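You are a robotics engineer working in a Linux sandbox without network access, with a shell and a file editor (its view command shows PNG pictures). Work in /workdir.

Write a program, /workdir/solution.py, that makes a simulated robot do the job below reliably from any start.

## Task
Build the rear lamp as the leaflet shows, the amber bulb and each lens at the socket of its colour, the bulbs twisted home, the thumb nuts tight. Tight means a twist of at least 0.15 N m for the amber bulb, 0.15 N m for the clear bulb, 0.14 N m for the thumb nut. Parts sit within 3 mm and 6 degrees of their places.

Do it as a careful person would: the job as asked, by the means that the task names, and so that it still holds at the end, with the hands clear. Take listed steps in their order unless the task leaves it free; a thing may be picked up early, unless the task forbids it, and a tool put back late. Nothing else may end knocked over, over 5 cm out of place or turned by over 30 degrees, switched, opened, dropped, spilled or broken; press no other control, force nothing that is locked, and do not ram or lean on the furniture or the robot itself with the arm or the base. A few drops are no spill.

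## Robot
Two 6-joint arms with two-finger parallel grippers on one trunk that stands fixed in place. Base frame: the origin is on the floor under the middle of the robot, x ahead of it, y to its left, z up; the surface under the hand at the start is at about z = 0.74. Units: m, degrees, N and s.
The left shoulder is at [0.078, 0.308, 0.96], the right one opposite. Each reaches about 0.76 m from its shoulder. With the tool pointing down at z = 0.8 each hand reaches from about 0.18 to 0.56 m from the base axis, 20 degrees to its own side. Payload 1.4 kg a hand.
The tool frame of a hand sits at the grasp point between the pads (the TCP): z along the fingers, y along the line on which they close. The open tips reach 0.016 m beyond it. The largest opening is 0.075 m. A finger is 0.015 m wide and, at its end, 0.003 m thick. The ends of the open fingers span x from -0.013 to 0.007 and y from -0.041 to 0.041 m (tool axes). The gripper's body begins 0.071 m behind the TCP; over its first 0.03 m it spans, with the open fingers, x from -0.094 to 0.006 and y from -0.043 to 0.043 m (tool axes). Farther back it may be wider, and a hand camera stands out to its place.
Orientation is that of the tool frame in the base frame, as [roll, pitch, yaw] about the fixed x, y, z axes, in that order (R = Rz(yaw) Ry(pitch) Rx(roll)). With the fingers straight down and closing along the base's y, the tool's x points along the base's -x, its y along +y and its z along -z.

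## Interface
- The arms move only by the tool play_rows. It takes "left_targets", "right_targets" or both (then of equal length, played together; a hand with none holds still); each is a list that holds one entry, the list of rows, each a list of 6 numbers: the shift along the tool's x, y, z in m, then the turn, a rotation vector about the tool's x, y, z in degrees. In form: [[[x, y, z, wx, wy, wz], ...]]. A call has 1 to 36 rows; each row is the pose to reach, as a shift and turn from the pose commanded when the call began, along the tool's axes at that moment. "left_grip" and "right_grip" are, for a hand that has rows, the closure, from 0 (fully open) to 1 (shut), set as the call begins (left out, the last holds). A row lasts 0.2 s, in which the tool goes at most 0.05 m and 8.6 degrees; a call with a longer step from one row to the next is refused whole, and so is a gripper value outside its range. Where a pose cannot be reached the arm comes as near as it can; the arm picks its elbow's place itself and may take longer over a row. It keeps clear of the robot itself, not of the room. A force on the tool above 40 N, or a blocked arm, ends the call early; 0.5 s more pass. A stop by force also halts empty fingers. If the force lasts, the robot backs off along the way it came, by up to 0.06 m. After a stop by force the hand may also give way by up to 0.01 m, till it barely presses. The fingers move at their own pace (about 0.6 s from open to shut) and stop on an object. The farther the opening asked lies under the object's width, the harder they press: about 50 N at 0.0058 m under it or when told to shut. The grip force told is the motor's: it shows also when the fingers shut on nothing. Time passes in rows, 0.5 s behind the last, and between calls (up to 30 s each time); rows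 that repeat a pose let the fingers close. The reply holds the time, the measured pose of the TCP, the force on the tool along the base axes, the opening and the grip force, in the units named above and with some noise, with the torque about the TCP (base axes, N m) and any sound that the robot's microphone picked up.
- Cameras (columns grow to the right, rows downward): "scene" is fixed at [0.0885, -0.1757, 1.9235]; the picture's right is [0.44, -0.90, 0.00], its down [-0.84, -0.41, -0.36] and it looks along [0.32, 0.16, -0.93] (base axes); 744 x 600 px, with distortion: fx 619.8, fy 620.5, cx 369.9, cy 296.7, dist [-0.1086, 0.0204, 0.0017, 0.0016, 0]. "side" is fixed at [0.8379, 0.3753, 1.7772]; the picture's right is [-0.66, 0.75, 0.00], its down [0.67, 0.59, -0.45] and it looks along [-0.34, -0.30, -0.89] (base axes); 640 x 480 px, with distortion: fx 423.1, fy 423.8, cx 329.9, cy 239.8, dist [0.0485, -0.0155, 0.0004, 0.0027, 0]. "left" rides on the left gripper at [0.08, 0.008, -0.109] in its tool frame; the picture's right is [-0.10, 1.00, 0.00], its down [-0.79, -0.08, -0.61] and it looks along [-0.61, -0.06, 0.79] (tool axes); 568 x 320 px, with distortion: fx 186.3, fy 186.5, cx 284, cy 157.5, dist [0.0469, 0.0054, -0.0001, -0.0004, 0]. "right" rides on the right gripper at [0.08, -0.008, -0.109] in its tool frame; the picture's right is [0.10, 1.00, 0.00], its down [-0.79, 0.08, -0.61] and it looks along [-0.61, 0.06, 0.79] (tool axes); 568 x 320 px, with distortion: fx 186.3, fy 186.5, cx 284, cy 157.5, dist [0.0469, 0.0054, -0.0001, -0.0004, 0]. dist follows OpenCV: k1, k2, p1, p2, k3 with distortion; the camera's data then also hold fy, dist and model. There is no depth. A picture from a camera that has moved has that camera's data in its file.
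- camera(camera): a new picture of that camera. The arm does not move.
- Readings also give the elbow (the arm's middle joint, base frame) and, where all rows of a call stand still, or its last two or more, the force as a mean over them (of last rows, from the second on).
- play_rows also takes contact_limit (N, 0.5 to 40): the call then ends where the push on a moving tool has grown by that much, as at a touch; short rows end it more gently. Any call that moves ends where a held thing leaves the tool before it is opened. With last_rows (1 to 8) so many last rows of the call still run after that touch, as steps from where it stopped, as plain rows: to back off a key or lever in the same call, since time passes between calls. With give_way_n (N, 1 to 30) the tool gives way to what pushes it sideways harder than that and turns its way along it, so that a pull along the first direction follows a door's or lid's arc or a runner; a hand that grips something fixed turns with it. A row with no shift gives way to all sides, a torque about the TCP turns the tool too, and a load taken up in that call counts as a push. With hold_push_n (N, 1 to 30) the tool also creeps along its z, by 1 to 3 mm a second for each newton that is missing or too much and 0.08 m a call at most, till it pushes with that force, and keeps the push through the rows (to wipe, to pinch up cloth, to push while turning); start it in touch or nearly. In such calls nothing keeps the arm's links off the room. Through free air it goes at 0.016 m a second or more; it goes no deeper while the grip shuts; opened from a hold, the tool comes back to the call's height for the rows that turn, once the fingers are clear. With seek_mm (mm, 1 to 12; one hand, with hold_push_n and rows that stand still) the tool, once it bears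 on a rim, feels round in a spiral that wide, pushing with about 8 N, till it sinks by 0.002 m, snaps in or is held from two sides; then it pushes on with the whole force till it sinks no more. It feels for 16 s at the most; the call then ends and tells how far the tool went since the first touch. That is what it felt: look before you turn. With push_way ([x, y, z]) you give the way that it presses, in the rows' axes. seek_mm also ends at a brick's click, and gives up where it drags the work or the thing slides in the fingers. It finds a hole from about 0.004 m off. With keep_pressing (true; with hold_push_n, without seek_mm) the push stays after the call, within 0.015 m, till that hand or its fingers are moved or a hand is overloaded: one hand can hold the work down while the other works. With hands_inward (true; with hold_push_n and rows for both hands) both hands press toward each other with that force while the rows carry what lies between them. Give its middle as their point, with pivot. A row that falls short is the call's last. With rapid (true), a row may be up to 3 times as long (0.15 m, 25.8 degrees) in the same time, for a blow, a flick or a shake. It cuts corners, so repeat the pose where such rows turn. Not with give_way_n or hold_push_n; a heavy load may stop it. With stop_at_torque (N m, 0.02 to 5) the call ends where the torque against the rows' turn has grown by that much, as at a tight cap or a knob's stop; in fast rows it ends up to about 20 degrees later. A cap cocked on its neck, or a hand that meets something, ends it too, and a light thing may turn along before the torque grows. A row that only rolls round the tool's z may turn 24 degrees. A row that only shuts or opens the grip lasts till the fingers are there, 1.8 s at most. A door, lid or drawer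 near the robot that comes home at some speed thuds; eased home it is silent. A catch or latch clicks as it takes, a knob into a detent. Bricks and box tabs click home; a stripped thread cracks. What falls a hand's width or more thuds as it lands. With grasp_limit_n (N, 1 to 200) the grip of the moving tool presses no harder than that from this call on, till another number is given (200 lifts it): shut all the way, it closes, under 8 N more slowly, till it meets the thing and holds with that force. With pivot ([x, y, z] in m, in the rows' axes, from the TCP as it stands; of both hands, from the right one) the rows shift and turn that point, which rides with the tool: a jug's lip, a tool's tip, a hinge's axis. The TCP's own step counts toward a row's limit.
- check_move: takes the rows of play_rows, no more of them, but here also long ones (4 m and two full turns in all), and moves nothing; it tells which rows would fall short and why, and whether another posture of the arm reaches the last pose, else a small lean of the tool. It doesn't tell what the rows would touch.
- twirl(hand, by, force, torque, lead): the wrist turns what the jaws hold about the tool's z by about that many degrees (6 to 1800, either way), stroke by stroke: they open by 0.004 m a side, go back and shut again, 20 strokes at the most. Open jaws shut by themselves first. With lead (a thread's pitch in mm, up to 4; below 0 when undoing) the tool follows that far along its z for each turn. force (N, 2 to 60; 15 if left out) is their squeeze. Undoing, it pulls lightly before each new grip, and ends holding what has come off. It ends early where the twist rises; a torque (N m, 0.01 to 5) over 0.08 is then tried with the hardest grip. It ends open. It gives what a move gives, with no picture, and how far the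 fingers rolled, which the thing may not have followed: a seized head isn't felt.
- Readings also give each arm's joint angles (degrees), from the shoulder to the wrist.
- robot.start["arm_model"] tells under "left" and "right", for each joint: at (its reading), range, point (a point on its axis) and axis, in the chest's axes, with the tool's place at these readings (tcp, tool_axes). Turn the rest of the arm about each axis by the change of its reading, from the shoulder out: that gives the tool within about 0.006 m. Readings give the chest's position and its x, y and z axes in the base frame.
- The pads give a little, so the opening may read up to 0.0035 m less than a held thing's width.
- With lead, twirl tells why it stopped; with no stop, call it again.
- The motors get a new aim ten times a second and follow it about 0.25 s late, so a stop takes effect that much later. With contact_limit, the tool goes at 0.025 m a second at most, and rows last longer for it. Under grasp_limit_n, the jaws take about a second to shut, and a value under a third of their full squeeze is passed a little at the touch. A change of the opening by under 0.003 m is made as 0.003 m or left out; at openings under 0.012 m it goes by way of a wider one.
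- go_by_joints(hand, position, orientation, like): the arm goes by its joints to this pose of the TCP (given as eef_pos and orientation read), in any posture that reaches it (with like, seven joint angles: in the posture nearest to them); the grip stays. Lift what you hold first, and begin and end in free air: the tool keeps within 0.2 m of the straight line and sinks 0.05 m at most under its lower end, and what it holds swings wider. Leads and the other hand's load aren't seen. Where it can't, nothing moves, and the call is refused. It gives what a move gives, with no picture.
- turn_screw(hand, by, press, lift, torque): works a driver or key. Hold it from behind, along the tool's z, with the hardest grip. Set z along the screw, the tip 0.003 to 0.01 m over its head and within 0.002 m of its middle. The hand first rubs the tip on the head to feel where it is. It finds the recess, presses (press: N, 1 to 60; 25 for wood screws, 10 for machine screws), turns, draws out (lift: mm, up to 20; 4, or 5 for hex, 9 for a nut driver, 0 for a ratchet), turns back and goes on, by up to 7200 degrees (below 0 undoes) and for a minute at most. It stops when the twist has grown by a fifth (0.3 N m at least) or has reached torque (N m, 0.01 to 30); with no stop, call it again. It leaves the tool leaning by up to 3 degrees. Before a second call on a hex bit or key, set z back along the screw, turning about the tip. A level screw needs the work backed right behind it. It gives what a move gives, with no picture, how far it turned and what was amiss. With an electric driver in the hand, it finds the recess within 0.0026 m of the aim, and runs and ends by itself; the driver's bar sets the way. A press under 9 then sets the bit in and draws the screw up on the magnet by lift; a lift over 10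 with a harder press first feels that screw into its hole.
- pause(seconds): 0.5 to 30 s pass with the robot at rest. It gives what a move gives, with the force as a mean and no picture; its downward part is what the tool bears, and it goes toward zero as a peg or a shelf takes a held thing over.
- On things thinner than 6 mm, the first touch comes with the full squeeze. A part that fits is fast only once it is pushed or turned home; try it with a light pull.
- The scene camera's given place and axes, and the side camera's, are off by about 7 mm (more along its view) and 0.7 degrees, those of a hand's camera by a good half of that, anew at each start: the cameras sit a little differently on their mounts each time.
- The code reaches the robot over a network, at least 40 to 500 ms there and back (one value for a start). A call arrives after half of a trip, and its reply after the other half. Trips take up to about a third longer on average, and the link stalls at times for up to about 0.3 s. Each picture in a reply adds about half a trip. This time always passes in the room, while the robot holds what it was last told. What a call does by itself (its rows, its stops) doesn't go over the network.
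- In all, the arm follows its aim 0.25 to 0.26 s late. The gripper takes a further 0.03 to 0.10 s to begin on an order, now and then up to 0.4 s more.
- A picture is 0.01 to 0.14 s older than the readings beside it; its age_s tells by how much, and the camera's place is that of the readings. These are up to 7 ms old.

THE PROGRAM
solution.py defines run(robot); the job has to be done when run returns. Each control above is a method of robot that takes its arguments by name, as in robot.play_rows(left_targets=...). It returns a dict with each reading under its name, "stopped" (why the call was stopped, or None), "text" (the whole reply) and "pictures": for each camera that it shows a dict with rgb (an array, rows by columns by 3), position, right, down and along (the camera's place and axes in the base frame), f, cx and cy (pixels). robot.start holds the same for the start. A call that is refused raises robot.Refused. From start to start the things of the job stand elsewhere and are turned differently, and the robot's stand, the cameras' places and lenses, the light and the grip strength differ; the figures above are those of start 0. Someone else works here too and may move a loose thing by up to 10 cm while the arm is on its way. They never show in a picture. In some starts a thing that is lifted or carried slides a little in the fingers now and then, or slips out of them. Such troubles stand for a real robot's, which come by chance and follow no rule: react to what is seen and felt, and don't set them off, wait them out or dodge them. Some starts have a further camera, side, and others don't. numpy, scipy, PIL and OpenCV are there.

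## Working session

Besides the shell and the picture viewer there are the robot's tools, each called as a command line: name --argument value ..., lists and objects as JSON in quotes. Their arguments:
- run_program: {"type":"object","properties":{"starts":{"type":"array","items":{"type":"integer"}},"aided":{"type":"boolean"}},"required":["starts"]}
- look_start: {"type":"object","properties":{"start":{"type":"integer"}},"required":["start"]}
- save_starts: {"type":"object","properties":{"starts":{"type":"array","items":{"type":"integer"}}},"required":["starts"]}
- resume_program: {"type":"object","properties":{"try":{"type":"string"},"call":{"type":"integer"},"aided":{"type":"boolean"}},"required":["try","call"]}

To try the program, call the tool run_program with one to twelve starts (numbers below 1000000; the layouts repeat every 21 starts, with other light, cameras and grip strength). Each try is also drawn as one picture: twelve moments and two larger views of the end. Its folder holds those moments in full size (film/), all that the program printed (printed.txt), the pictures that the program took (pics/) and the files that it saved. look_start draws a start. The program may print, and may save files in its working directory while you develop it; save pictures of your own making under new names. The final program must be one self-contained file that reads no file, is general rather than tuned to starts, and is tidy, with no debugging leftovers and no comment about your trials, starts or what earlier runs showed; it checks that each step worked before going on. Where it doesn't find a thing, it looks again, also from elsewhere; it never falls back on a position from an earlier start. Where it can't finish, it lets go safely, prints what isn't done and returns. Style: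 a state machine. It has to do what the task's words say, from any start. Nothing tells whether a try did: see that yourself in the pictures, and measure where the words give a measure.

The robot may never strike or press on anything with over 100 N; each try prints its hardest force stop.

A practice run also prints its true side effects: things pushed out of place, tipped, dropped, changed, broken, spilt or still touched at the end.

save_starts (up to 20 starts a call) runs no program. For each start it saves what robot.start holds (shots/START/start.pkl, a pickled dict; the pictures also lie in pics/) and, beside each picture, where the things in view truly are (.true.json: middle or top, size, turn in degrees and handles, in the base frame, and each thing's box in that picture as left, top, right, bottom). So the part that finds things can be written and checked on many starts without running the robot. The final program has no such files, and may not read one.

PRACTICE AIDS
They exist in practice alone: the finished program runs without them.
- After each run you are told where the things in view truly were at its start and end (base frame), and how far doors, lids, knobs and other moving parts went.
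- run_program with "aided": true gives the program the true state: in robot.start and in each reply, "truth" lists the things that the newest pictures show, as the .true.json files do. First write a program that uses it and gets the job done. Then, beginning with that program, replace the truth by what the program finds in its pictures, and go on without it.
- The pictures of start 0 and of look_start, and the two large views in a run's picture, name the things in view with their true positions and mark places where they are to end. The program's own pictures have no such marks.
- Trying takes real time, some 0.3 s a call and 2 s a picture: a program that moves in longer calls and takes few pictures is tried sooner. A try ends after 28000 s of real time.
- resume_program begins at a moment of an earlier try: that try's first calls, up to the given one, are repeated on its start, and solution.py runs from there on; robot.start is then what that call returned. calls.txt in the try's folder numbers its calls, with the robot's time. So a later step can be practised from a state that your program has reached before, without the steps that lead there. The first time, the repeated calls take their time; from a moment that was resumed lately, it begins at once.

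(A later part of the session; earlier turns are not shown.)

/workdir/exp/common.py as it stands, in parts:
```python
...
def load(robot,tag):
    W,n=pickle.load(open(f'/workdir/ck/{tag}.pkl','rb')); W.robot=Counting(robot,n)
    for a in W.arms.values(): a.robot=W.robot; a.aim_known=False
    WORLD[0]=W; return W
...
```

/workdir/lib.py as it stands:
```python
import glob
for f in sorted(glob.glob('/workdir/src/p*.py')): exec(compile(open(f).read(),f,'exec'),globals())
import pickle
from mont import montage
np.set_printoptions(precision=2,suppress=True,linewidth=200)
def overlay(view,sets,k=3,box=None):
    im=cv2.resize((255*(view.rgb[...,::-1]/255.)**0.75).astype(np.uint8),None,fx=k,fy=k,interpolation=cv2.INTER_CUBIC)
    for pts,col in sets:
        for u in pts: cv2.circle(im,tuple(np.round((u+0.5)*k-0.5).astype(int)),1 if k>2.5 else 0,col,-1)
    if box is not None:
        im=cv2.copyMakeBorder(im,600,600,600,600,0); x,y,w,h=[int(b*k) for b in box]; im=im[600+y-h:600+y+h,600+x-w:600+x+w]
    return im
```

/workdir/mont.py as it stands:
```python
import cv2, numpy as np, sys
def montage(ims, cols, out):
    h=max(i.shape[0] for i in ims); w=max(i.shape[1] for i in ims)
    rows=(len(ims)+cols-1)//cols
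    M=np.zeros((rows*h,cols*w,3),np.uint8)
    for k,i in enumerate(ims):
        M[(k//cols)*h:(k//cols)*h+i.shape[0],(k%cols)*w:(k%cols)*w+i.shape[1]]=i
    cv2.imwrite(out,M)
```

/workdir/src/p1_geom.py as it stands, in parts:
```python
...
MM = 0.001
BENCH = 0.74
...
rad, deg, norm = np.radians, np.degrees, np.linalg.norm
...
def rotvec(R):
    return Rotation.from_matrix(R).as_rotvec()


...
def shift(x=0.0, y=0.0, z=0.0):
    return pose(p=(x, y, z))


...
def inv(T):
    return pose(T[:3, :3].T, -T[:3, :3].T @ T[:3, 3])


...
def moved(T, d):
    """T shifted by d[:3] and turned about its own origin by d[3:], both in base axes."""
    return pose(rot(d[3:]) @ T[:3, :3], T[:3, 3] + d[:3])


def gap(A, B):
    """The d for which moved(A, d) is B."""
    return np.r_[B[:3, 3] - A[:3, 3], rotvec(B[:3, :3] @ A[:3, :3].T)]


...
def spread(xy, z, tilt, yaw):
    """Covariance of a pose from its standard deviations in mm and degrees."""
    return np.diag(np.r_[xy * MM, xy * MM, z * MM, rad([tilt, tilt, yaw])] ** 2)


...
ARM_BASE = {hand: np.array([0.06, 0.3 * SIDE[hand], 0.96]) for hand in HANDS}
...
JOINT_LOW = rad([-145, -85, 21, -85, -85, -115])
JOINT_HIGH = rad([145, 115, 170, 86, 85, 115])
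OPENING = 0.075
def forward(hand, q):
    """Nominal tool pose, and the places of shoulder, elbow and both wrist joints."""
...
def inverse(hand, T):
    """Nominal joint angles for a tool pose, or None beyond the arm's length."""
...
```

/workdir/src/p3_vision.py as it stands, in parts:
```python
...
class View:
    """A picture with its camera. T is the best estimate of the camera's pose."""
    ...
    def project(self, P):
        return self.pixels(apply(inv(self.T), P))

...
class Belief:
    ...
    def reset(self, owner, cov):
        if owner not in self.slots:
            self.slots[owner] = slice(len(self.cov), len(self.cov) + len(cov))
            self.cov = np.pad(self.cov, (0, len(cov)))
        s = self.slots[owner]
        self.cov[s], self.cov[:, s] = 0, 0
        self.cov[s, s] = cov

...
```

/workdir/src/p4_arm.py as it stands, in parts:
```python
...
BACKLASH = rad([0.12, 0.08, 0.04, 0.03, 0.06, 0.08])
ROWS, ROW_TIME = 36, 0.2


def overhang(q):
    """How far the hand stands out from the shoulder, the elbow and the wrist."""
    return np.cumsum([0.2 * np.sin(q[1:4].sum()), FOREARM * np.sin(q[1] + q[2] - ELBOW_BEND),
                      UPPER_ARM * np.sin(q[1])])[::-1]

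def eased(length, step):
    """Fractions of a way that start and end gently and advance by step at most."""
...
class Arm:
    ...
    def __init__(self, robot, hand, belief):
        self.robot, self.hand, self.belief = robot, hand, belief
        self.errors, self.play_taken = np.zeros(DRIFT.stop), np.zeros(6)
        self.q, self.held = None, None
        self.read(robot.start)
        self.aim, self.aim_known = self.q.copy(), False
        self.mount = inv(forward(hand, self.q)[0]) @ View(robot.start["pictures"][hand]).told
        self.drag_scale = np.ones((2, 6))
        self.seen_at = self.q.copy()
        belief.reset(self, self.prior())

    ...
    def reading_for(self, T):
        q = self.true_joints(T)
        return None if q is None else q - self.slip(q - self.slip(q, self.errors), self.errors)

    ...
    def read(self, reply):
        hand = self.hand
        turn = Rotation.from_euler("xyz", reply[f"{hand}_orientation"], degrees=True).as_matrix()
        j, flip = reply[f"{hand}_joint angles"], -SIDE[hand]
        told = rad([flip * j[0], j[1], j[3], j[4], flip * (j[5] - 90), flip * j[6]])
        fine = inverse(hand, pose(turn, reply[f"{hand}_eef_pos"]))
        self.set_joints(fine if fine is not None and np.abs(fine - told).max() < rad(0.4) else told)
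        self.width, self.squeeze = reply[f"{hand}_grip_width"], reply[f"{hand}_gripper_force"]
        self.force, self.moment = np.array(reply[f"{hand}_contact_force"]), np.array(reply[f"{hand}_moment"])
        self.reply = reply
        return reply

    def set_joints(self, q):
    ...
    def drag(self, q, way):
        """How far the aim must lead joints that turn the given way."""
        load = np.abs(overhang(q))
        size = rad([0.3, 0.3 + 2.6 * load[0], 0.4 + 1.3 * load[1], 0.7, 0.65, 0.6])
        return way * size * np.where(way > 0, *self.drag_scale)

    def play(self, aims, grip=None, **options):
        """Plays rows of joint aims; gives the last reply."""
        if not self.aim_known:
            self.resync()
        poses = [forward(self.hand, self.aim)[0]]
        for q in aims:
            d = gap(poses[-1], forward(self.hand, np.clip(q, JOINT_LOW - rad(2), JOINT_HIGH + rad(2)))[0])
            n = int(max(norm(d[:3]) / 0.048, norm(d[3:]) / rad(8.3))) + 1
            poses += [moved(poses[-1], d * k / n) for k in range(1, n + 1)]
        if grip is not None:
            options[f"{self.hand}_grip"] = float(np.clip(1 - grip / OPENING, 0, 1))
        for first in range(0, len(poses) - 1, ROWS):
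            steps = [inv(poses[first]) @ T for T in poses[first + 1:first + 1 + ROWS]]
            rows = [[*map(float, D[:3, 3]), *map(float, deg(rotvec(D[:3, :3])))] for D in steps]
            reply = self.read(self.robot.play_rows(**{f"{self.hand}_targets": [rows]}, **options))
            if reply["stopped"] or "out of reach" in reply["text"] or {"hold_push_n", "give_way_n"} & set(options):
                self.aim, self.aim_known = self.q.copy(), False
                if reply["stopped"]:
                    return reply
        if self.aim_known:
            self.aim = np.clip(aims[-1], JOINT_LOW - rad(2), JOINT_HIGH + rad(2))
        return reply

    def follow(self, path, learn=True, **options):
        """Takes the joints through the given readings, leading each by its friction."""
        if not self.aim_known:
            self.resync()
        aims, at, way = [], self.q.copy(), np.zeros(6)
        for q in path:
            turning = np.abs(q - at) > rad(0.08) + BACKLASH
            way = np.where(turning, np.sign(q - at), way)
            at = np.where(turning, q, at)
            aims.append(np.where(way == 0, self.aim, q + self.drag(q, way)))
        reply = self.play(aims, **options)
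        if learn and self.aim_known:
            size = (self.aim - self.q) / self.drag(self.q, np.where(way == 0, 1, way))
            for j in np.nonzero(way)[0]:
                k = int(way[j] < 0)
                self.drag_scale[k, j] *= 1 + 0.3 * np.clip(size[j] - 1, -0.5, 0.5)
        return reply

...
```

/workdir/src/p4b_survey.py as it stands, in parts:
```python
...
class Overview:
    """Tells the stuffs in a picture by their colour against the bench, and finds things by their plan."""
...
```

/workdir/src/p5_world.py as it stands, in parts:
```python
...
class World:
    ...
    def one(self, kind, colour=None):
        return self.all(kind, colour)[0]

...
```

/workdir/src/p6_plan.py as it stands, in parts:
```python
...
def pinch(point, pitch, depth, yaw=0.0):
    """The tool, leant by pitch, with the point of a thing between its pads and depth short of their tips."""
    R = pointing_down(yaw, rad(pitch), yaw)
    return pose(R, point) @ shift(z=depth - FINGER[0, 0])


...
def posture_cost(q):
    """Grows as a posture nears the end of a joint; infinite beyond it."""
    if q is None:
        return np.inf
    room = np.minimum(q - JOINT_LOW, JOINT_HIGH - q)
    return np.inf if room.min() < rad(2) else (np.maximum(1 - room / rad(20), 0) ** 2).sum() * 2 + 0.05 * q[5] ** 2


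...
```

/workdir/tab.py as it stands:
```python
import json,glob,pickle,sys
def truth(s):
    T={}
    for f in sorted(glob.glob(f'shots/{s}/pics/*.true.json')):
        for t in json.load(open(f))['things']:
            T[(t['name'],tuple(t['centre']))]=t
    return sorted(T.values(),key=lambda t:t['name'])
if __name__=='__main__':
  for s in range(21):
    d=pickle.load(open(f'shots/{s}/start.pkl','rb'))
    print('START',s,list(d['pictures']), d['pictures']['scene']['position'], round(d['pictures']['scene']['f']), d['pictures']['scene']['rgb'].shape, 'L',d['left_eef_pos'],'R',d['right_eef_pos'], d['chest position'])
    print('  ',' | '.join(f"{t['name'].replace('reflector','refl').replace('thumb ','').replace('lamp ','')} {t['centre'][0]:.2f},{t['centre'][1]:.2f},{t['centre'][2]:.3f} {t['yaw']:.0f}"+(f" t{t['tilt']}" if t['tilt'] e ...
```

```bash
cd /workdir && for i in 6 7 8 9 10 11 12 13 14; do echo "## x$i"; cat exp/x$i.py; done
```

```text
## x6
def run(robot):
    W=load(robot,'ontop0'); L,R=W.arms['left'],W.arms['right']; H=W.one('housing'); t=W.all('bulb')[1]; a=R
    G=a.T.copy(); a.glide(G@pose(rot_z(rad(-50)))); brief(a,'back'); a.set_grip(0,200); brief(a,'grip'); G=a.T.copy()
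    for k in[60,70,80]+list(range(84,130,4)):
        a.follow(a.line(G@pose(rot_z(rad(k))),.04) if k<70 else [a.reading_for(G@pose(rot_z(rad(k))))]*3,learn=False)
        W.robot.camera(camera='right'); T={x['name']:x for x in W.robot.truth if x['centre'][1]<.1}
        say(k,'turned',round(deg(gap(G,a.T)[5]),1),gap(G,a.T)[:3]*1e3,'F',a.force,'M',a.moment,'lead',deg(a.aim-a.q),a.width,[(T[n]['yaw'],T[n]['centre'][:2]) for n in('clear bulb','lamp housing') if n in T],a.reply['text'].split('\n')[-1][:80] if 'sound' in a.reply['text'] else '')
    a.set_grip(.036); a.glide(shift(z=.04)@a.T); go(a,PARK[a.hand]); truth(W,'bulb','housing')
    save(W,'twisted0')
## x7
def run(robot):
    W=load(robot,'twisted0'); L,R=W.arms['left'],W.arms['right']; H=W.one('housing'); t=W.one('seal')
    H.put(on_bench(.395,-.0325,rad(66)),spread(2,.3,.1,1))
    a,g,s1=pick(W,t,web_grips(.0196,.003,25),H.T@shift(0,0,.05),'s',[L])
    look(W,a,'held',[t]); say('in hand',gap(inv(g.tool),t.local)*[1e3,1e3,1e3,57,57,57]); truth(W,'seal')
    def target(z): return H.T@shift(0,0,z)@s1@inv(t.local)
    go(a,target(.085),.1); look(W,a,'p1',[H,t]); a.glide(target(.066),.03); look(W,a,'p2',[H,t]); a.glide(target(.054),.03); look(W,a,'p3',[H,t]); say('q',deg(a.q))
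    save(W,'sealover0')
    for z in(.050,.046):
        a.glide(target(z),.03); brief(a,f'z{z} err {gap(target(z),a.T)[:3]*1e3}')
    look(W,a,'f',[H,t]); say(gap(H.T@s1,t.T)*[1e3,1e3,1e3,57,57,57]); truth(W,'seal','housing'); a.set_grip(.026); a.held=None; snap(W,a,'g'); a.glide(shift(z=.04)@a.T); snap(W,a,'h'); t.put(H.T@shift(0,0,.028),spread(1,3,1,1),H); go(a,PARK[a.hand])
    truth(W,'seal','housing')
    save(W,'seal0')
## x8
def lens_grips(): return [named(Grip(pinch_above((0,0,.011),p),.057,.073,15,ALL_ROUND,(p/30)**2),p) for p in range(-20,56,5)]
def run(robot):
    W=load(robot,'seal0'); L,R=W.arms['left'],W.arms['right']; H=W.one('housing'); S=W.one('seal'); S.put(H.T@shift(0,0,.030),spread(.5,.3,.1,.1),H)
    for c in('clear','red','amber'):
        t=W.one('lens',c); x=SOCKET_X[c]
        a,g,s1=pick(W,t,lens_grips(),H.T@shift(x,0,.032),c[0],[R])
        look(W,a,c[0]+'held',[t]); say('in hand',gap(inv(g.tool),t.local)*[1e3,1e3,1e3,57,57,57])
        def target(z): return H.T@shift(x,0,z)@s1@inv(t.local)
        go(a,target(.085),.1); look(W,a,c[0]+'p1',[H,S,t]); a.glide(target(.052),.03); look(W,a,c[0]+'p2',[H,S,t])
        for z in(.044,.038,.034,.030):
            a.glide(target(z),.03); brief(a,f'z{z} err {gap(target(z),a.T)[:3]*1e3}')
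        look(W,a,c[0]+'f',[H,S,t]); say(gap(H.T@shift(x)@s1,t.T)*[1e3,1e3,1e3,57,57,57]); truth(W,c+' lens','housing'); a.set_grip(.07); a.held=None; a.glide(shift(z=.04)@a.T); t.put(H.T@shift(x,0,.032),spread(1,3,1,1),H); look(W,a,c[0]+'h',[H,S,t])
    go(a,PARK[a.hand]); truth(W,'lens','housing','seal')
    save(W,'lens0')
    t=W.one('bezel')
    a,g,s1=pick(W,t,web_grips(.0136,.005,40),H.T@shift(0,0,.075),'z',[R])
    look(W,a,'held',[t]); say('in hand',gap(inv(g.tool),t.local)*[1e3,1e3,1e3,57,57,57]); truth(W,'bezel')
    def target(z): return H.T@shift(0,0,z)@s1@inv(t.local)
    go(a,target(.1),.1); look(W,a,'p1',[H,S,t]); a.glide(target(.08),.03); look(W,a,'p2',[H,S,t]); say('q',deg(a.q))
    save(W,'bezelover0')
## x9
def nut_grips(): return [named(Grip(pinch_above((0,0,.004),p),.0195,.036,20,ALL_ROUND,(p/5)**2),p) for p in (0,)]
def run(robot):
    W=load(robot,'bezelover0'); L,R=W.arms['left'],W.arms['right']; H=W.one('housing'); S=W.one('seal'); t=W.one('bezel'); a=R
    s1=END_FOR_END[int(abs(gap(H.T,t.T)[5])>1.5)]
    def target(z): return H.T@shift(0,0,z)@s1@inv(t.local)
    for z in(.072,.068,.065):
        a.glide(target(z),.03); brief(a,f'z{z} err {gap(target(z),a.T)[:3]*1e3}')
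    look(W,a,'f',[H,S,t]); say(gap(H.T@s1,t.T)*[1e3,1e3,1e3,57,57,57]); truth(W,'bezel','housing'); a.set_grip(.019); brief(a,'open'); a.held=None; snap(W,a,'g'); a.glide(shift(z=.04)@a.T);  t.put(H.T@shift(0,0,.035)@s1,spread(1,3,1,1),H); look(W,a,'h',[H,t]); truth(W,'bezel','housing')
    Z=t; t=W.all('nut')[0]; x=-.138
    a,g,s1=pick(W,t,nut_grips(),H.T@shift(x,0,.047),'n',[R])
    look(W,a,'nheld',[t]); say('in hand',gap(inv(g.tool),t.local)*[1e3,1e3,1e3,57,57,57]); truth(W,'nut')
    def target(z): return H.T@shift(x,0,z)@s1@inv(t.local)
    go(a,target(.085),.1); look(W,a,'p1',[H,Z,t]); a.glide(target(.062),.03); look(W,a,'p2',[H,Z,t]); a.glide(target(.054),.03); look(W,a,'p3',[H,Z,t]); say('q',deg(a.q))
    W.s1=s1; save(W,'nutover0')
    for z in(.051,.048,.045,.042,.039):
        a.glide(target(z),.03); brief(a,f'z{z} err {gap(target(z),a.T)[:3]*1e3}')
    truth(W,'nut'); look(W,a,'p4',[H,Z,t]); save(W,'nuton0')
## x10
def run(robot):
    W=load(robot,'nutover0'); L,R=W.arms['left'],W.arms['right']
    R.glide(shift(z=.05)@R.T); go(R,down(.38,-.03,.92,40)); nut=R.held.middle(); say(nut)
    for k,(hd,el,d) in enumerate(((-50,0,.1),(-50,0,.065),(-50,0,.045))):
        z=np.array([np.cos(rad(hd))*np.cos(rad(el)),np.sin(rad(hd))*np.cos(rad(el)),np.sin(rad(el))]); y=unit(np.cross(z,UP)); x=np.cross(y,z)
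        best=None
        for roll in(0,90,-90,180,60,-60):
            Rm=np.c_[x,y,z]@rot_z(rad(roll)); T=pose(Rm,nut-Rm@(np.array([.08,.008,-.109])+d*np.array([-.12,0,.99])))
            q=L.reading_for(T); say(roll,None if q is None else deg(q))
            if posture_cost(q)<np.inf and best is None: best=T
        if best is None: continue
        if k==0: go(L,pose(best[:3,:3],best[:3,3]+[-.03,.08,.03]))
        L.glide(best); snap(W,L,str(k))
## x11
def run(robot):
    W=load(robot,'nutover0'); L,R=W.arms['left'],W.arms['right']; H=W.one('housing'); a=R; t=a.held; Z=W.one('bezel'); x=-.138
    t.parts=[(NUT,np.eye(4))]; t.shape=NUT
    say(t.local[:3,3]*1e3); T=t.local.copy(); T[:3,3]=[0,0,.0211]; t.put(a.T@T,spread(1.5,.3,.5,.5),a)
    a.glide(shift(x=-.04,y=-.03,z=.02)@a.T); look(W,a,'h',[t]); say(t.local[:3,3]*1e3)
    def target(z): return H.T@shift(x,0,z)@W.s1@inv(t.local)
    a.glide(target(.065),.03); look(W,a,'p2',[H,Z]); a.glide(target(.056),.03); look(W,a,'p3',[H,Z]); say(H.T[:3,3]*1e3,apply(H.T,(x,0,0))*1e3)
    for z in(.052,.049,.046,.043):
        a.glide(target(z),.03); brief(a,f'z{z} err {gap(target(z),a.T)[:3]*1e3}')
    say('nut est',t.middle()*1e3); truth(W,'nut'); save(W,'nuton0')
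    for k in range(6):
        a.glide(target(.043)@pose(rot_z(rad(20*(k+1)))),.1); brief(a,f'turn {k}'); truth(W,'nut')
    save(W,'nutturn0')
    for k in range(3):
        a.twirl(by=360,force=15,lead=1.0); brief(a,'twirl'); truth(W,'nut')
## x12
def run(robot):
    W=load(robot,'nuton0'); L,R=W.arms['left'],W.arms['right']; H=W.one('housing'); a=R; t=a.held; Z=W.one('bezel'); x=-.138
    a.set_grip(.03); a.held=None; brief(a,'open'); truth(W,'nut')
    c=apply(H.T,(x,0,0)); z=.048
    def G(yaw,z): return pose(pointing_down(yaw),(c[0],c[1],BENCH+z+.001+.020))
    ys=[y for y in rad(np.arange(-180,181,5)) if posture_cost(a.reading_for(G(y,z)))<1.2]; say(deg(ys[0]),deg(ys[-1]),deg(a.reading_for(G(ys[0],z))),deg(a.reading_for(G(ys[-1],z))))
    y0=heading(-a.T[:3,0])
    def arc(y0,y1,z0,z1,step=8): return [a.reading_for(G(y0+(y1-y0)*s,z0+(z1-z0)*s)) for s in eased(abs(y1-y0),rad(step))]
    for k in range(14):
        a.follow(arc(y0,ys[-1],z,z)); brief(a,f'back {gap(G(ys[-1],z),a.T)[:3]*1e3}'); a.set_grip(0,20); a.play([a.q]); y0=ys[-1]; o=[]; tight=False
        for y1 in np.linspace(ys[-1],ys[0],6)[1:]:
            a.follow(arc(y0,y1,z,z-.0001)); y0=y1; z-=.0001; o.append(f'{a.moment[2]:.2f}/{deg(a.aim[5]-a.q[5]):.1f}/{a.T[2,3]*1e3:.1f}/{a.width*1e3:.1f}')
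        say(' '.join(o)); a.set_grip(.03); tr=truth(W,'nut','bezel','housing'); z=[t for t in tr if abs(t['centre'][1]+.159)<.02][0]['centre'][2]-.747
        save(W,f'st{k}')
## x13
def run(robot):
    W=load(robot,'st8'); L,R=W.arms['left'],W.arms['right']; H=W.one('housing'); a=R; Z=W.one('bezel'); x=-.138
    c=np.array([.338,-.158]); z=.042
    def G(yaw,z): return pose(pointing_down(yaw),(c[0],c[1],BENCH+z+.001+.019))
    y0=heading(-a.T[:3,0])
    def arc(y0,y1,z0,z1,step=8): return [a.reading_for(G(y0+(y1-y0)*s,z0+(z1-z0)*s)) for s in eased(abs(y1-y0),rad(step))]
    for k in range(2):
        a.follow(arc(y0,rad(130),z,z)); a.set_grip(0,60); a.play([a.q]); y0=rad(130)
        for y1 in rad(np.arange(120,-81,-10)):
            a.follow(arc(y0,y1,z,z,5),learn=False); y0=y1; brief(a,f'{deg(heading(-a.T[:3,0])):.0f} lead {deg(a.aim[5]-a.q[5]):.1f}')
            if a.moment[2]>.12: truth(W,'nut','bezel')
            if a.moment[2]>1.2 or a.width<.01: return
        a.set_grip(.03)
## x14
def run(robot):
    W=load(robot,'cal0'); L,R=W.arms['left'],W.arms['right']; H=W.one('housing')
    go(L,PARK['left']); a=R
    a.set_grip(.04)
    # drag by near stud
    for x,d in((.138,(.04,.1)),(-.138,(-.1,.05))):
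        p=apply(H.T,(x,0,0)); yaw=heading(p-ARM_BASE['right']); pit=10 if x>0 else 30
        def G(): p=apply(H.T,(x,0,.036)); return pinch_above(p,pit,yaw)
        a.set_grip(.036); go(a,shift(z=.05)@G()); look(W,a,'a'); a.glide(G(),.04); a.set_grip(0,20); a.play([a.q]); brief(a,'grip'); T0=G()
        for k in range(1,5):
            a.glide(shift(d[0]*k/4,d[1]*k/4)@T0,.05,learn=False); brief(a,f'err {gap(shift(d[0]*k/4,d[1]*k/4)@T0,a.T)[:3]*1e3}'); t=truth(W,'housing')[0]
        a.set_grip(.036); a.glide(shift(z=.06)@a.T)
        yw=rad(t['yaw']); H.put(on_bench(t['centre'][0]+.007*np.sin(yw),t['centre'][1]-.007*np.cos(yw),yw),spread(2,.3,.1,1))
    go(a,PARK['right']); a=L
    # camera against the bench
    for lean,z in((80,.86),(62,.82)):
        T=down(.60,.56,z,27,lean,27); go(a,shift(z=.08)@T); a.glide(T)
        for k in range(40):
            T=shift(z=-.003)@T; a.glide(T,.03,learn=False); e=gap(T,a.T)
            say(lean,a.T[:3,3]*1e3,'e',e[:3]*1e3,'F',a.force,'cam z',round(apply(a.T,(.08,0,-.109))[2]*1e3-740,1),'tip',round(apply(a.T,TIP)[:,2].min()*1e3-740,1))
            if e[2]>.008 or a.force[2]>9: break
        snap(W,a,f'c{lean}'); a.glide(shift(z=.08)@a.T)
```

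```bash
cd /workdir && python3 r2.py >/dev/null 2>&1; ls -t v | head -5; cat r2.py
```

```text
m1.png
s39.png
s38.png
s37.png
s36.png
exec(open('lib.py').read())
import tab
ims=[]
for s in range(21):
    T=tab.truth(s); d=pickle.load(open(f'shots/{s}/start.pkl','rb')); v=View(d['pictures']['scene'])
    im=np.full((330,620,3),255,np.uint8)
    P=lambda p:(int((.62-p[1])*500),int((.88-p[0])*500))
    for h in HANDS:
        for r in(.49,.6,.7): cv2.circle(im,P(ARM_BASE[h]),int(r*500),(200,200,200),1)
    xs=np.arange(.2,.5,.002); u=v.project(np.stack(np.broadcast_arrays(xs[:,None],np.arange(-.45,.45,.01),BENCH),-1)).astype(np.float32)
    prof=np.median(cv2.remap(v.lab,u[...,0],u[...,1],1)[...,0],1); edge=xs[np.argmax(np.diff(prof))]
    cv2.line(im,P((edge,.6)),P((edge,-.6)),(0,0,0),1)
    for t in T:
        n=t['name']; c=np.array(t['centre']); R=rot_z(rad(t['yaw']))
        col={'amber':(0,140,255),'red l':(0,0,255),'clear':(150,150,150),'blue ':(255,0,0),'lamp ':(0,0,0),'thumb':(0,0,0),'chrom':(120,120,120),'refle':(200,0,200),'bulb ':(0,120,160)}.get(n[:5],(0,200,0))
        if t['size'][0]>.1: cv2.polylines(im,[np.array([P(c+R@np.array([a*t['size'][0],b*t['size'][1],0])/2) for a,b in((1,1),(1,-1),(-1,-1),(-1,1))])],True,col,1)
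        else:
            cv2.circle(im,P(c),int(t['size'][0]*250),col,2 if t['tilt'] and 'refl' in n else -1 if c[2]>.76 else 1)
        if 'housing' in n: H=t
    cv2.putText(im,f"{s} e{edge:.2f}",(4,20),0,.7,(0,0,255),2); ims.append(cv2.resize(im,None,fx=.8,fy=.8,interpolation=cv2.INTER_AREA))
    print(s,f'edge {edge:.3f}',H['centre'][:2],H['yaw'],'dist',[round(norm(np.array(H['centre'][:2])-ARM_BASE[h][:2]),2) for h in HANDS])
montage(ims,4,'v/m1.png')
```

View /workdir/v/m1.png

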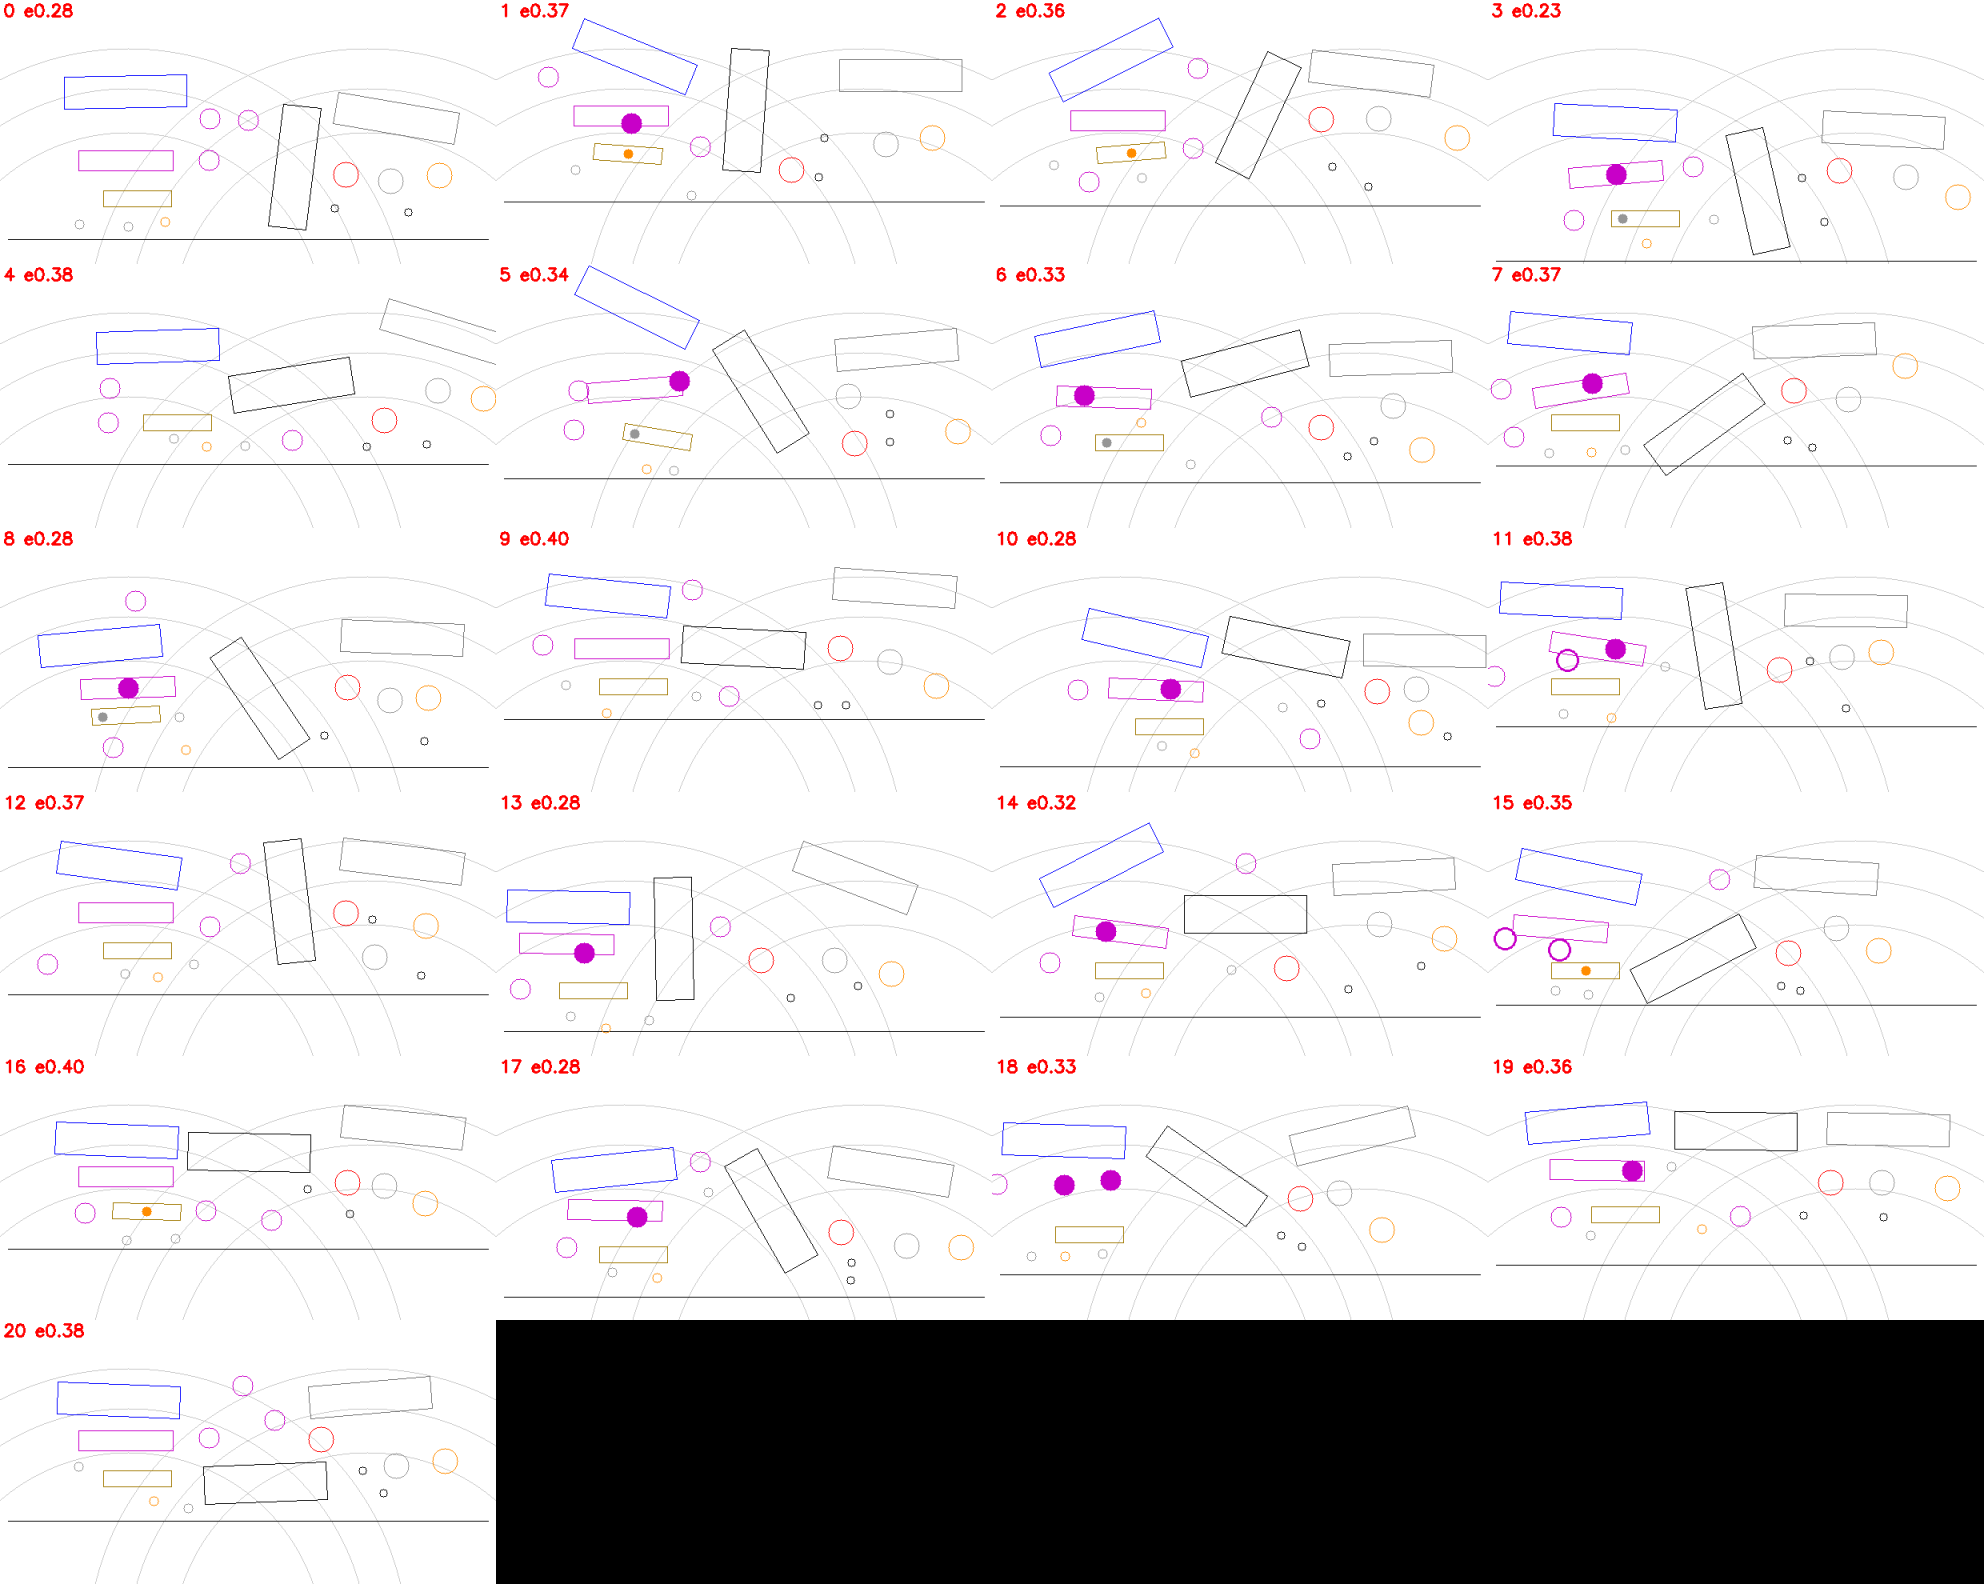

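View /workdir/start0/pics/000_scene.png

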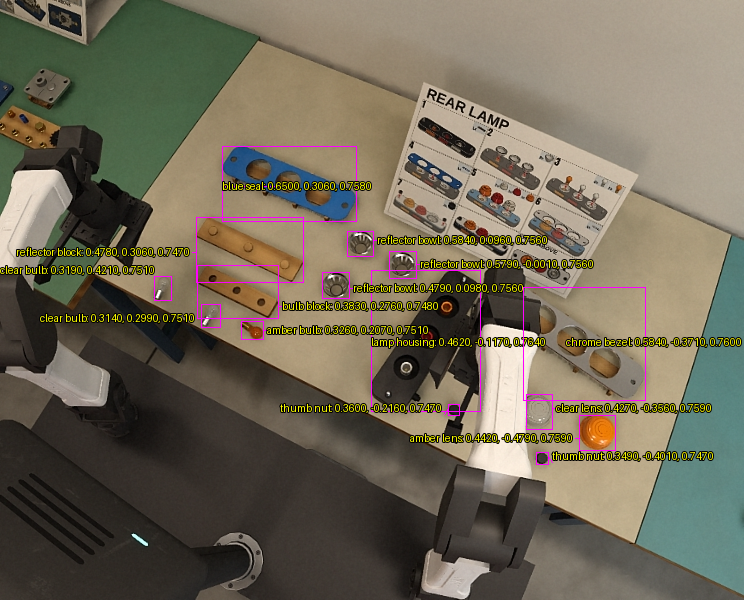

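```bash
cd /workdir && for f in $(grep -l "turned" runs/*/log.txt); do echo $f; grep turned $f | sed -E 's/F \[[^]]*\]//; s/lead \[[^]]*\]//' | cut -c1-170; done | tail -18; cat exp/x5.py | cut -c1-330; cat exp/x1.py | cut -c1-250 | head -12
```

```text
runs/018_start0/log.txt
60 turned -59.3 [-0.75  0.12 -0.21]  M [-0.05  0.01  0.06]  0.0238 [(61.0, [0.396, -0.031]), (95.0, [0.389, -0.031])] 
70 turned -69.4 [-1.05  0.43 -1.16]  M [-0.07 -0.09  0.05]  0.0238 [(51.0, [0.396, -0.031]), (95.0, [0.389, -0.031])] 
80 turned -78.8 [-0.56  0.56 -1.34]  M [-0.21 -0.06  0.16]  0.0238 [(42.0, [0.396, -0.031]), (95.0, [0.389, -0.031])] 
84 turned -82.9 [-0.85  0.89 -1.35]  M [-0.16  0.07  0.18]  0.0238 [(38.0, [0.396, -0.031]), (95.0, [0.389, -0.031])] 
88 turned -86.9 [-1.22  0.53 -1.45]  M [-0.24  0.01  0.22]  0.0238 [(34.0, [0.396, -0.031]), (95.0, [0.389, -0.031])] 
92 turned -90.6 [-0.99  0.85 -1.46]  M [-0.11 -0.06  0.19]  0.0238 [(31.0, [0.396, -0.031]), (95.0, [0.389, -0.031])] 
96 turned -93.2 [-0.53  0.92 -1.5 ]  M [-0.17  0.07  0.48]  0.0238 [(29.0, [0.396, -0.031]), (95.0, [0.389, -0.031])] 
100 turned -97.2 [-1.3   0.64 -1.41]  M [-0.13 -0.01  0.46]  0.0238 [(25.0, [0.395, -0.031]), (91.0, [0.388, -0.031])] 
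104 turned -101.2 [-0.49 -0.05 -1.57]  M [-0.06  0.08  0.35]  0.0238 [(21.0, [0.397, -0.032]), (87.0, [0.39, -0.031])] 
108 turned -105.4 [ 0.14  0.14 -1.63]  M [-0.07 -0.01  0.38]  0.0238 [(18.0, [0.397, -0.032]), (83.0, [0.39, -0.031])] 
112 turned -108.8 [-1.71 -0.46 -1.48]  M [-0.09  0.    0.52]  0.0238 [(14.0, [0.395, -0.032]), (80.0, [0.388, -0.031])] 
116 turned -112.5 [-2.99  0.35 -1.54]  M [ 0.04 -0.1   0.47]  0.0238 [(11.0, [0.393, -0.031]), (77.0, [0.387, -0.029])] 
120 turned -117.3 [-0.96 -0.85 -1.42]  M [-0.13  0.11  0.47]  0.0238 [(7.0, [0.396, -0.032]), (73.0, [0.389, -0.03])] 
124 turned -120.6 [-0.83 -1.2  -1.47]  M [-0.17  0.04  0.53]  0.0238 [(4.0, [0.396, -0.033]), (70.0, [0.389, -0.031])] 
128 turned -124.8 [-1.15 -0.27 -1.65]  M [ 0.   -0.12  0.51]  0.0238 [(1.0, [0.395, -0.032]), (66.0, [0.389, -0.03])] 
def run(robot):
    W=load(robot,'bulbs0'); L,R=W.arms['left'],W.arms['right']; H=W.one('housing')
    grips=[named(Grip(pinch((0,0,GLOBE),p,.006),.026,.040,15,cost=(p/50)**2),p) for s in(1,-1) for p in s*np.arange(35,71,5)]
    B=W.all('bulb')
    for t,sock in zip(B,('amber','red','clear')):
        ways=Planner(W).transfers(t,grips,H.T@shift(SOCKET_X[sock],0,.018)); say(t.name,[(round(float(w[0]),1),w[1].hand[0],int(w[2].name)) for w in ways[:8]])
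    t=B[1]; sock='red'; k=0
    a,g,s1=pick(W,t,grips,H.T@shift(SOCKET_X[sock],0,.018),'b')
    look(W,a,'held',[t]); say('in hand',gap(inv(g.tool),t.local)*[1e3,1e3,1e3,57,57,57])
    def target(z): return H.T@shift(SOCKET_X[sock],0,z)@s1@inv(t.local)
    go(a,target(.07),.12); look(W,a,'p1',[H,t]); a.glide(target(.04),.03); look(W,a,'p2',[H,t]); a.glide(target(.033),.03); look(W,a,'p3',[H,t]); say('q',deg(a.q))
    save(W,'over0')
    for z in(.029,.025,.021,.017,.013,.009):
        a.glide(target(z),.03); brief(a,f'z{z} err {gap(target(z),a.T)[:3]*1e3}')
    snap(W,a,'f'); a.set_grip(.040); a.held=None; snap(W,a,'g'); a.glide(shift(z=.04)@a.T); snap(W,a,'h'); t.put(H.T@shift(SOCKET_X[sock],0,.013),spread(1,3,1,1)); go(a,PARK[a.hand])
    truth(W,'bulb','housing')
    save(W,'in0')
def run(robot):
    W=world0(robot); L,R=W.arms['left'],W.arms['right']
    for a in(L,R): a.resync(); go(a,PARK[a.hand])
    for a,P in((R,[(.45,-.25,.92,0),(.4,-.1,.9,60),(.45,-.3,.88,-60),(.45,-.12,.86,0),(.5,-.35,.86,30,25,0)]),(L,[(.48,.3,.92,0),(.42,.25,.88,-60),(.45,.35,.86,60),(.42,.05,.88,-70),(.5,.25,.86,0,25,0)])):
        for i,p in enumerate(P):
            go(a,down(*p))
            if i==0: say('mount',W.learn_mount(a),a.errors[MOUNT]*1e3)
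            look(W,a,f'{a.hand}{i}')
        say(deg(a.errors[ZERO]),a.errors[MOUNT]*1e3); go(a,PARK[a.hand])
    save(W,'cal0')
    H=W.one('housing'); a=R
    # grip the middle socket and lift
```

```bash
cd /workdir && cat > q1.py <<'E'
exec(open('lib.py').read())
# stroke length (deg) by distance and pitch
for z in(.065,):
  for d in np.r_[.16:.3:.04,.4:.6:.02]:
    o=[]
    for p in(0,8,15,25):
        ys=np.arange(-180,180,5); ok=np.array([posture_cost(inverse('left',pinch(ARM_BASE['left']*(1,1,0)+(d,0,BENCH+z-.012),p,.004,rad(y))))<1.7 for y in ys])
        runs=[list(g) for k,g in itertools.groupby(zip(ys,ok),key=lambda t:t[1]) if k]; r=max(runs,key=len) if runs else [(0,0)]
        o.append(f'{r[0][0]:4d}..{r[-1][0]:4d}')
    print(f'{d:.2f}',' | '.join(o))
E
python3 q1.py
```

```text
0.16 -120.. 120 | -115.. 115 | -105.. 105 |  -95.. -30
0.20 -120.. 120 | -115.. 115 | -110.. 110 | -100.. 100
0.24 -120.. 120 | -115.. 115 | -110.. 110 | -100.. 100
0.28 -120.. 120 | -115.. 115 | -110.. 110 | -100.. 100
0.40 -115.. 115 | -110.. 110 | -110.. 110 | -105.. 105
0.42 -115.. 115 | -110.. 110 | -110.. 110 | -105.. 105
0.44 -115.. 115 | -110.. 110 | -110.. 110 | -105.. 105
0.46 -115.. 115 | -110.. 110 | -110.. 110 | -105.. 105
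0.48 -115.. 115 | -110.. 110 | -110.. 110 | -100.. 100
0.50 -115.. -60 | -110.. 110 | -105.. 105 | -100.. 100
0.52 -115.. -90 | -110.. -45 |  -95..  95 |  -90..  90
0.54    0..   0 |    0..   0 |  -50..  50 |  -75..  75
0.56    0..   0 |    0..   0 |    0..   0 |  -55..  55
0.58    0..   0 |    0..   0 |    0..   0 |  -35..  35
```

```bash
cd /workdir && cp -r src src_v1 && python3 - <<'E'
import re
s=open('src/p4_arm.py').read()
s=s.replace('''ROWS, ROW_TIME = 36, 0.2

''','''ROWS, ROW_TIME = 36, 0.2


class Trouble(Exception):
    """Something is not as expected; the robot has to step back and look again."""

''')
s=s.replace('''        self.q, self.held = None, None
''','''        self.q, self.held, self.held_width = None, None, 0.0
''')
s=s.replace('''        self.reply = reply
        return reply
''','')
a=s.index('    def play(self, aims'); 
s=s[:a]+'''    def play(self, aims, grip=None, **options):
        """Plays rows of joint aims."""
        self.resync()
        aims = np.clip(aims, JOINT_LOW - rad(2), JOINT_HIGH + rad(2))
        poses = [forward(self.hand, self.aim)[0]]
        for q in aims:
            d = gap(poses[-1], forward(self.hand, q)[0])
            n = int(max(norm(d[:3]) / 0.048, norm(d[3:]) / rad(8.3))) + 1
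            poses += [moved(poses[-1], d * k / n) for k in range(1, n + 1)]
        if grip is not None:
            options[f"{self.hand}_grip"] = float(np.clip(1 - grip / OPENING, 0, 1))
        for first in range(0, len(poses) - 1, ROWS):
            steps = [inv(poses[first]) @ T for T in poses[first + 1:first + 1 + ROWS]]
            rows = [[*map(float, D[:3, 3]), *map(float, deg(rotvec(D[:3, :3])))] for D in steps]
            reply = self.robot.play_rows(**{f"{self.hand}_targets": [rows]}, **options)
            self.read(reply)
            if reply["stopped"] or "out of reach" in reply["text"]:
                self.aim_known = False
            if reply["stopped"]:
                raise Trouble(f"the {self.hand} arm stopped: {reply['stopped']}")
            if self.held and self.width < self.held_width / 2:
                raise Trouble(f"the {self.held.name} slipped out")
        self.aim = aims[-1]

    def resync(self):
        """Makes the aim known again, after a call that changed it by itself."""
        if not self.aim_known:
            T = forward(self.hand, self.q)[0]
            angles = Rotation.from_matrix(T[:3, :3]).as_euler("xyz", degrees=True)
            self.aim, self.aim_known = self.q.copy(), True
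            self.read(self.robot.go_by_joints(hand=self.hand, position=T[:3, 3].tolist(), orientation=angles.tolist()))

    def follow(self, path, free=True):
        """Takes the joints through the given readings, leading each by its friction, which free moves measure."""
        if any(q is None for q in path):
            raise Trouble(f"the {self.hand} arm cannot reach that far")
        self.resync()
        aims, at, way = [], self.q.copy(), np.zeros(6)
        for q in path:
            turning = np.abs(q - at) > rad(0.08) + BACKLASH
            way = np.where(turning, np.sign(q - at), way)
            at = np.where(turning, q, at)
            aims.append(np.where(way == 0, self.aim, q + self.drag(q, way)))
        self.play(aims)
        if free and self.aim_known:
            size = (self.aim - self.q) / self.drag(self.q, np.where(way == 0, 1, way))
            for j in np.nonzero(way)[0]:
                self.drag_scale[int(way[j] < 0), j] *= 1 + 0.3 * np.clip(size[j] - 1, -0.5, 0.5)

    def travel(self, stops, speed):
        """Goes through joint space by way of the readings stops."""
        path = []
        for start, goal in itertools.pairwise([self.q, *stops]):
            samples = [forward(self.hand, start + t * (goal - start))[0] for t in np.linspace(0, 1, 13)]
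            steps = np.array([gap(A, B) for A, B in itertools.pairwise(samples)])
            length = 12 * np.maximum(norm(steps[:, :3], axis=1), 0.3 * norm(steps[:, 3:], axis=1)).max()
            path += [start + t * (goal - start) for t in eased(length, speed * ROW_TIME)]
        self.follow(path)

    def glide(self, T, speed=0.06, free=True):
        """Takes the tool along a straight line to the true pose T."""
        d = gap(self.T, T)
        length = max(norm(d[:3]), 0.2 * norm(d[3:]))
        self.follow([self.reading_for(moved(self.T, t * d)) for t in eased(length, speed * ROW_TIME)], free)

    def settle(self, T, tolerance):
        """Comes down to T again and again in the same way, each time allowing for what it missed by before."""
        goal, above = self.reading_for(T), self.reading_for(shift(z=8 * MM) @ T)
        if goal is None or above is None:
            return
        way = np.where(goal > above, 1, -1)
        run_up = np.maximum(np.abs(goal - above), rad([0.5, 0, 0.5, 0.8, 0.8, 0.8])) * way
        lead = self.drag(goal, way)
        for _ in range(4):
            if norm(gap(T, self.T)[:2]) < tolerance:
                break
            self.play([goal - run_up - lead] * 3 + [goal + lead - t * run_up for t in (1, 0.7, 0.4, 0.15, 0)])
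            lead += 0.8 * (goal + BACKLASH * way - self.q)

    def open(self, width):
        self.held = None
        for _ in range(3):
            self.play([self.q], grip=width)
            if abs(self.width - width) < 4 * MM:
                break

    def shut(self, force):
        for _ in range(4):
            before = self.width
            self.play([self.q], grip=0, grasp_limit_n=force)
            if self.squeeze > 0.3 * force and abs(self.width - before) < 0.7 * MM:
                break


class FixedCamera:
    """A camera in the room, whose true place is a little off its given one."""

    def __init__(self, robot, name, belief):
        self.robot, self.name, self.errors = robot, name, np.zeros(6)
        self.told = View(robot.start["pictures"][name]).told
        belief.reset(self, spread(7, 10, 0.7, 0.7))

    def camera(self, errors):
        return moved(self.told, errors)

    def jacobian(self, model):
        return np.eye(6)

    def nudge(self, d):
        self.errors = self.errors + d

    def picture(self):
        view = View(self.robot.camera(camera=self.name)["pictures"][self.name])
        view.T = self.camera(self.errors)
        return view


'''
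open('src/p4_arm.py','w').write(s)
E
cat > q2.py <<'E'
exec(open('lib.py').read())
import tab,sys,time
ims=[]
for s in (1,5,8,14,20,33):
    d=pickle.load(open(f'shots/{s}/start.pkl','rb')); v=View(d['pictures']['scene']); O=Overview(v)
    c=v.project(np.array([.75,0,.8])).astype(int); x0,y0=max(c[0]-200,0),max(c[1]-130,0)
    a=np.zeros((260,400,3),np.uint8); b=a.copy(); r=v.rgb[y0:y0+260,x0:x0+400,::-1]; a[:r.shape[0],:r.shape[1]]=r; b[:r.shape[0],:r.shape[1]]=O.stuffs['other'][y0:y0+260,x0:x0+400,None]*255
    ims+=[a,b]
montage(ims,4,'v/m1.png')
E
python3 q2.py
```

```text
(no output)
```

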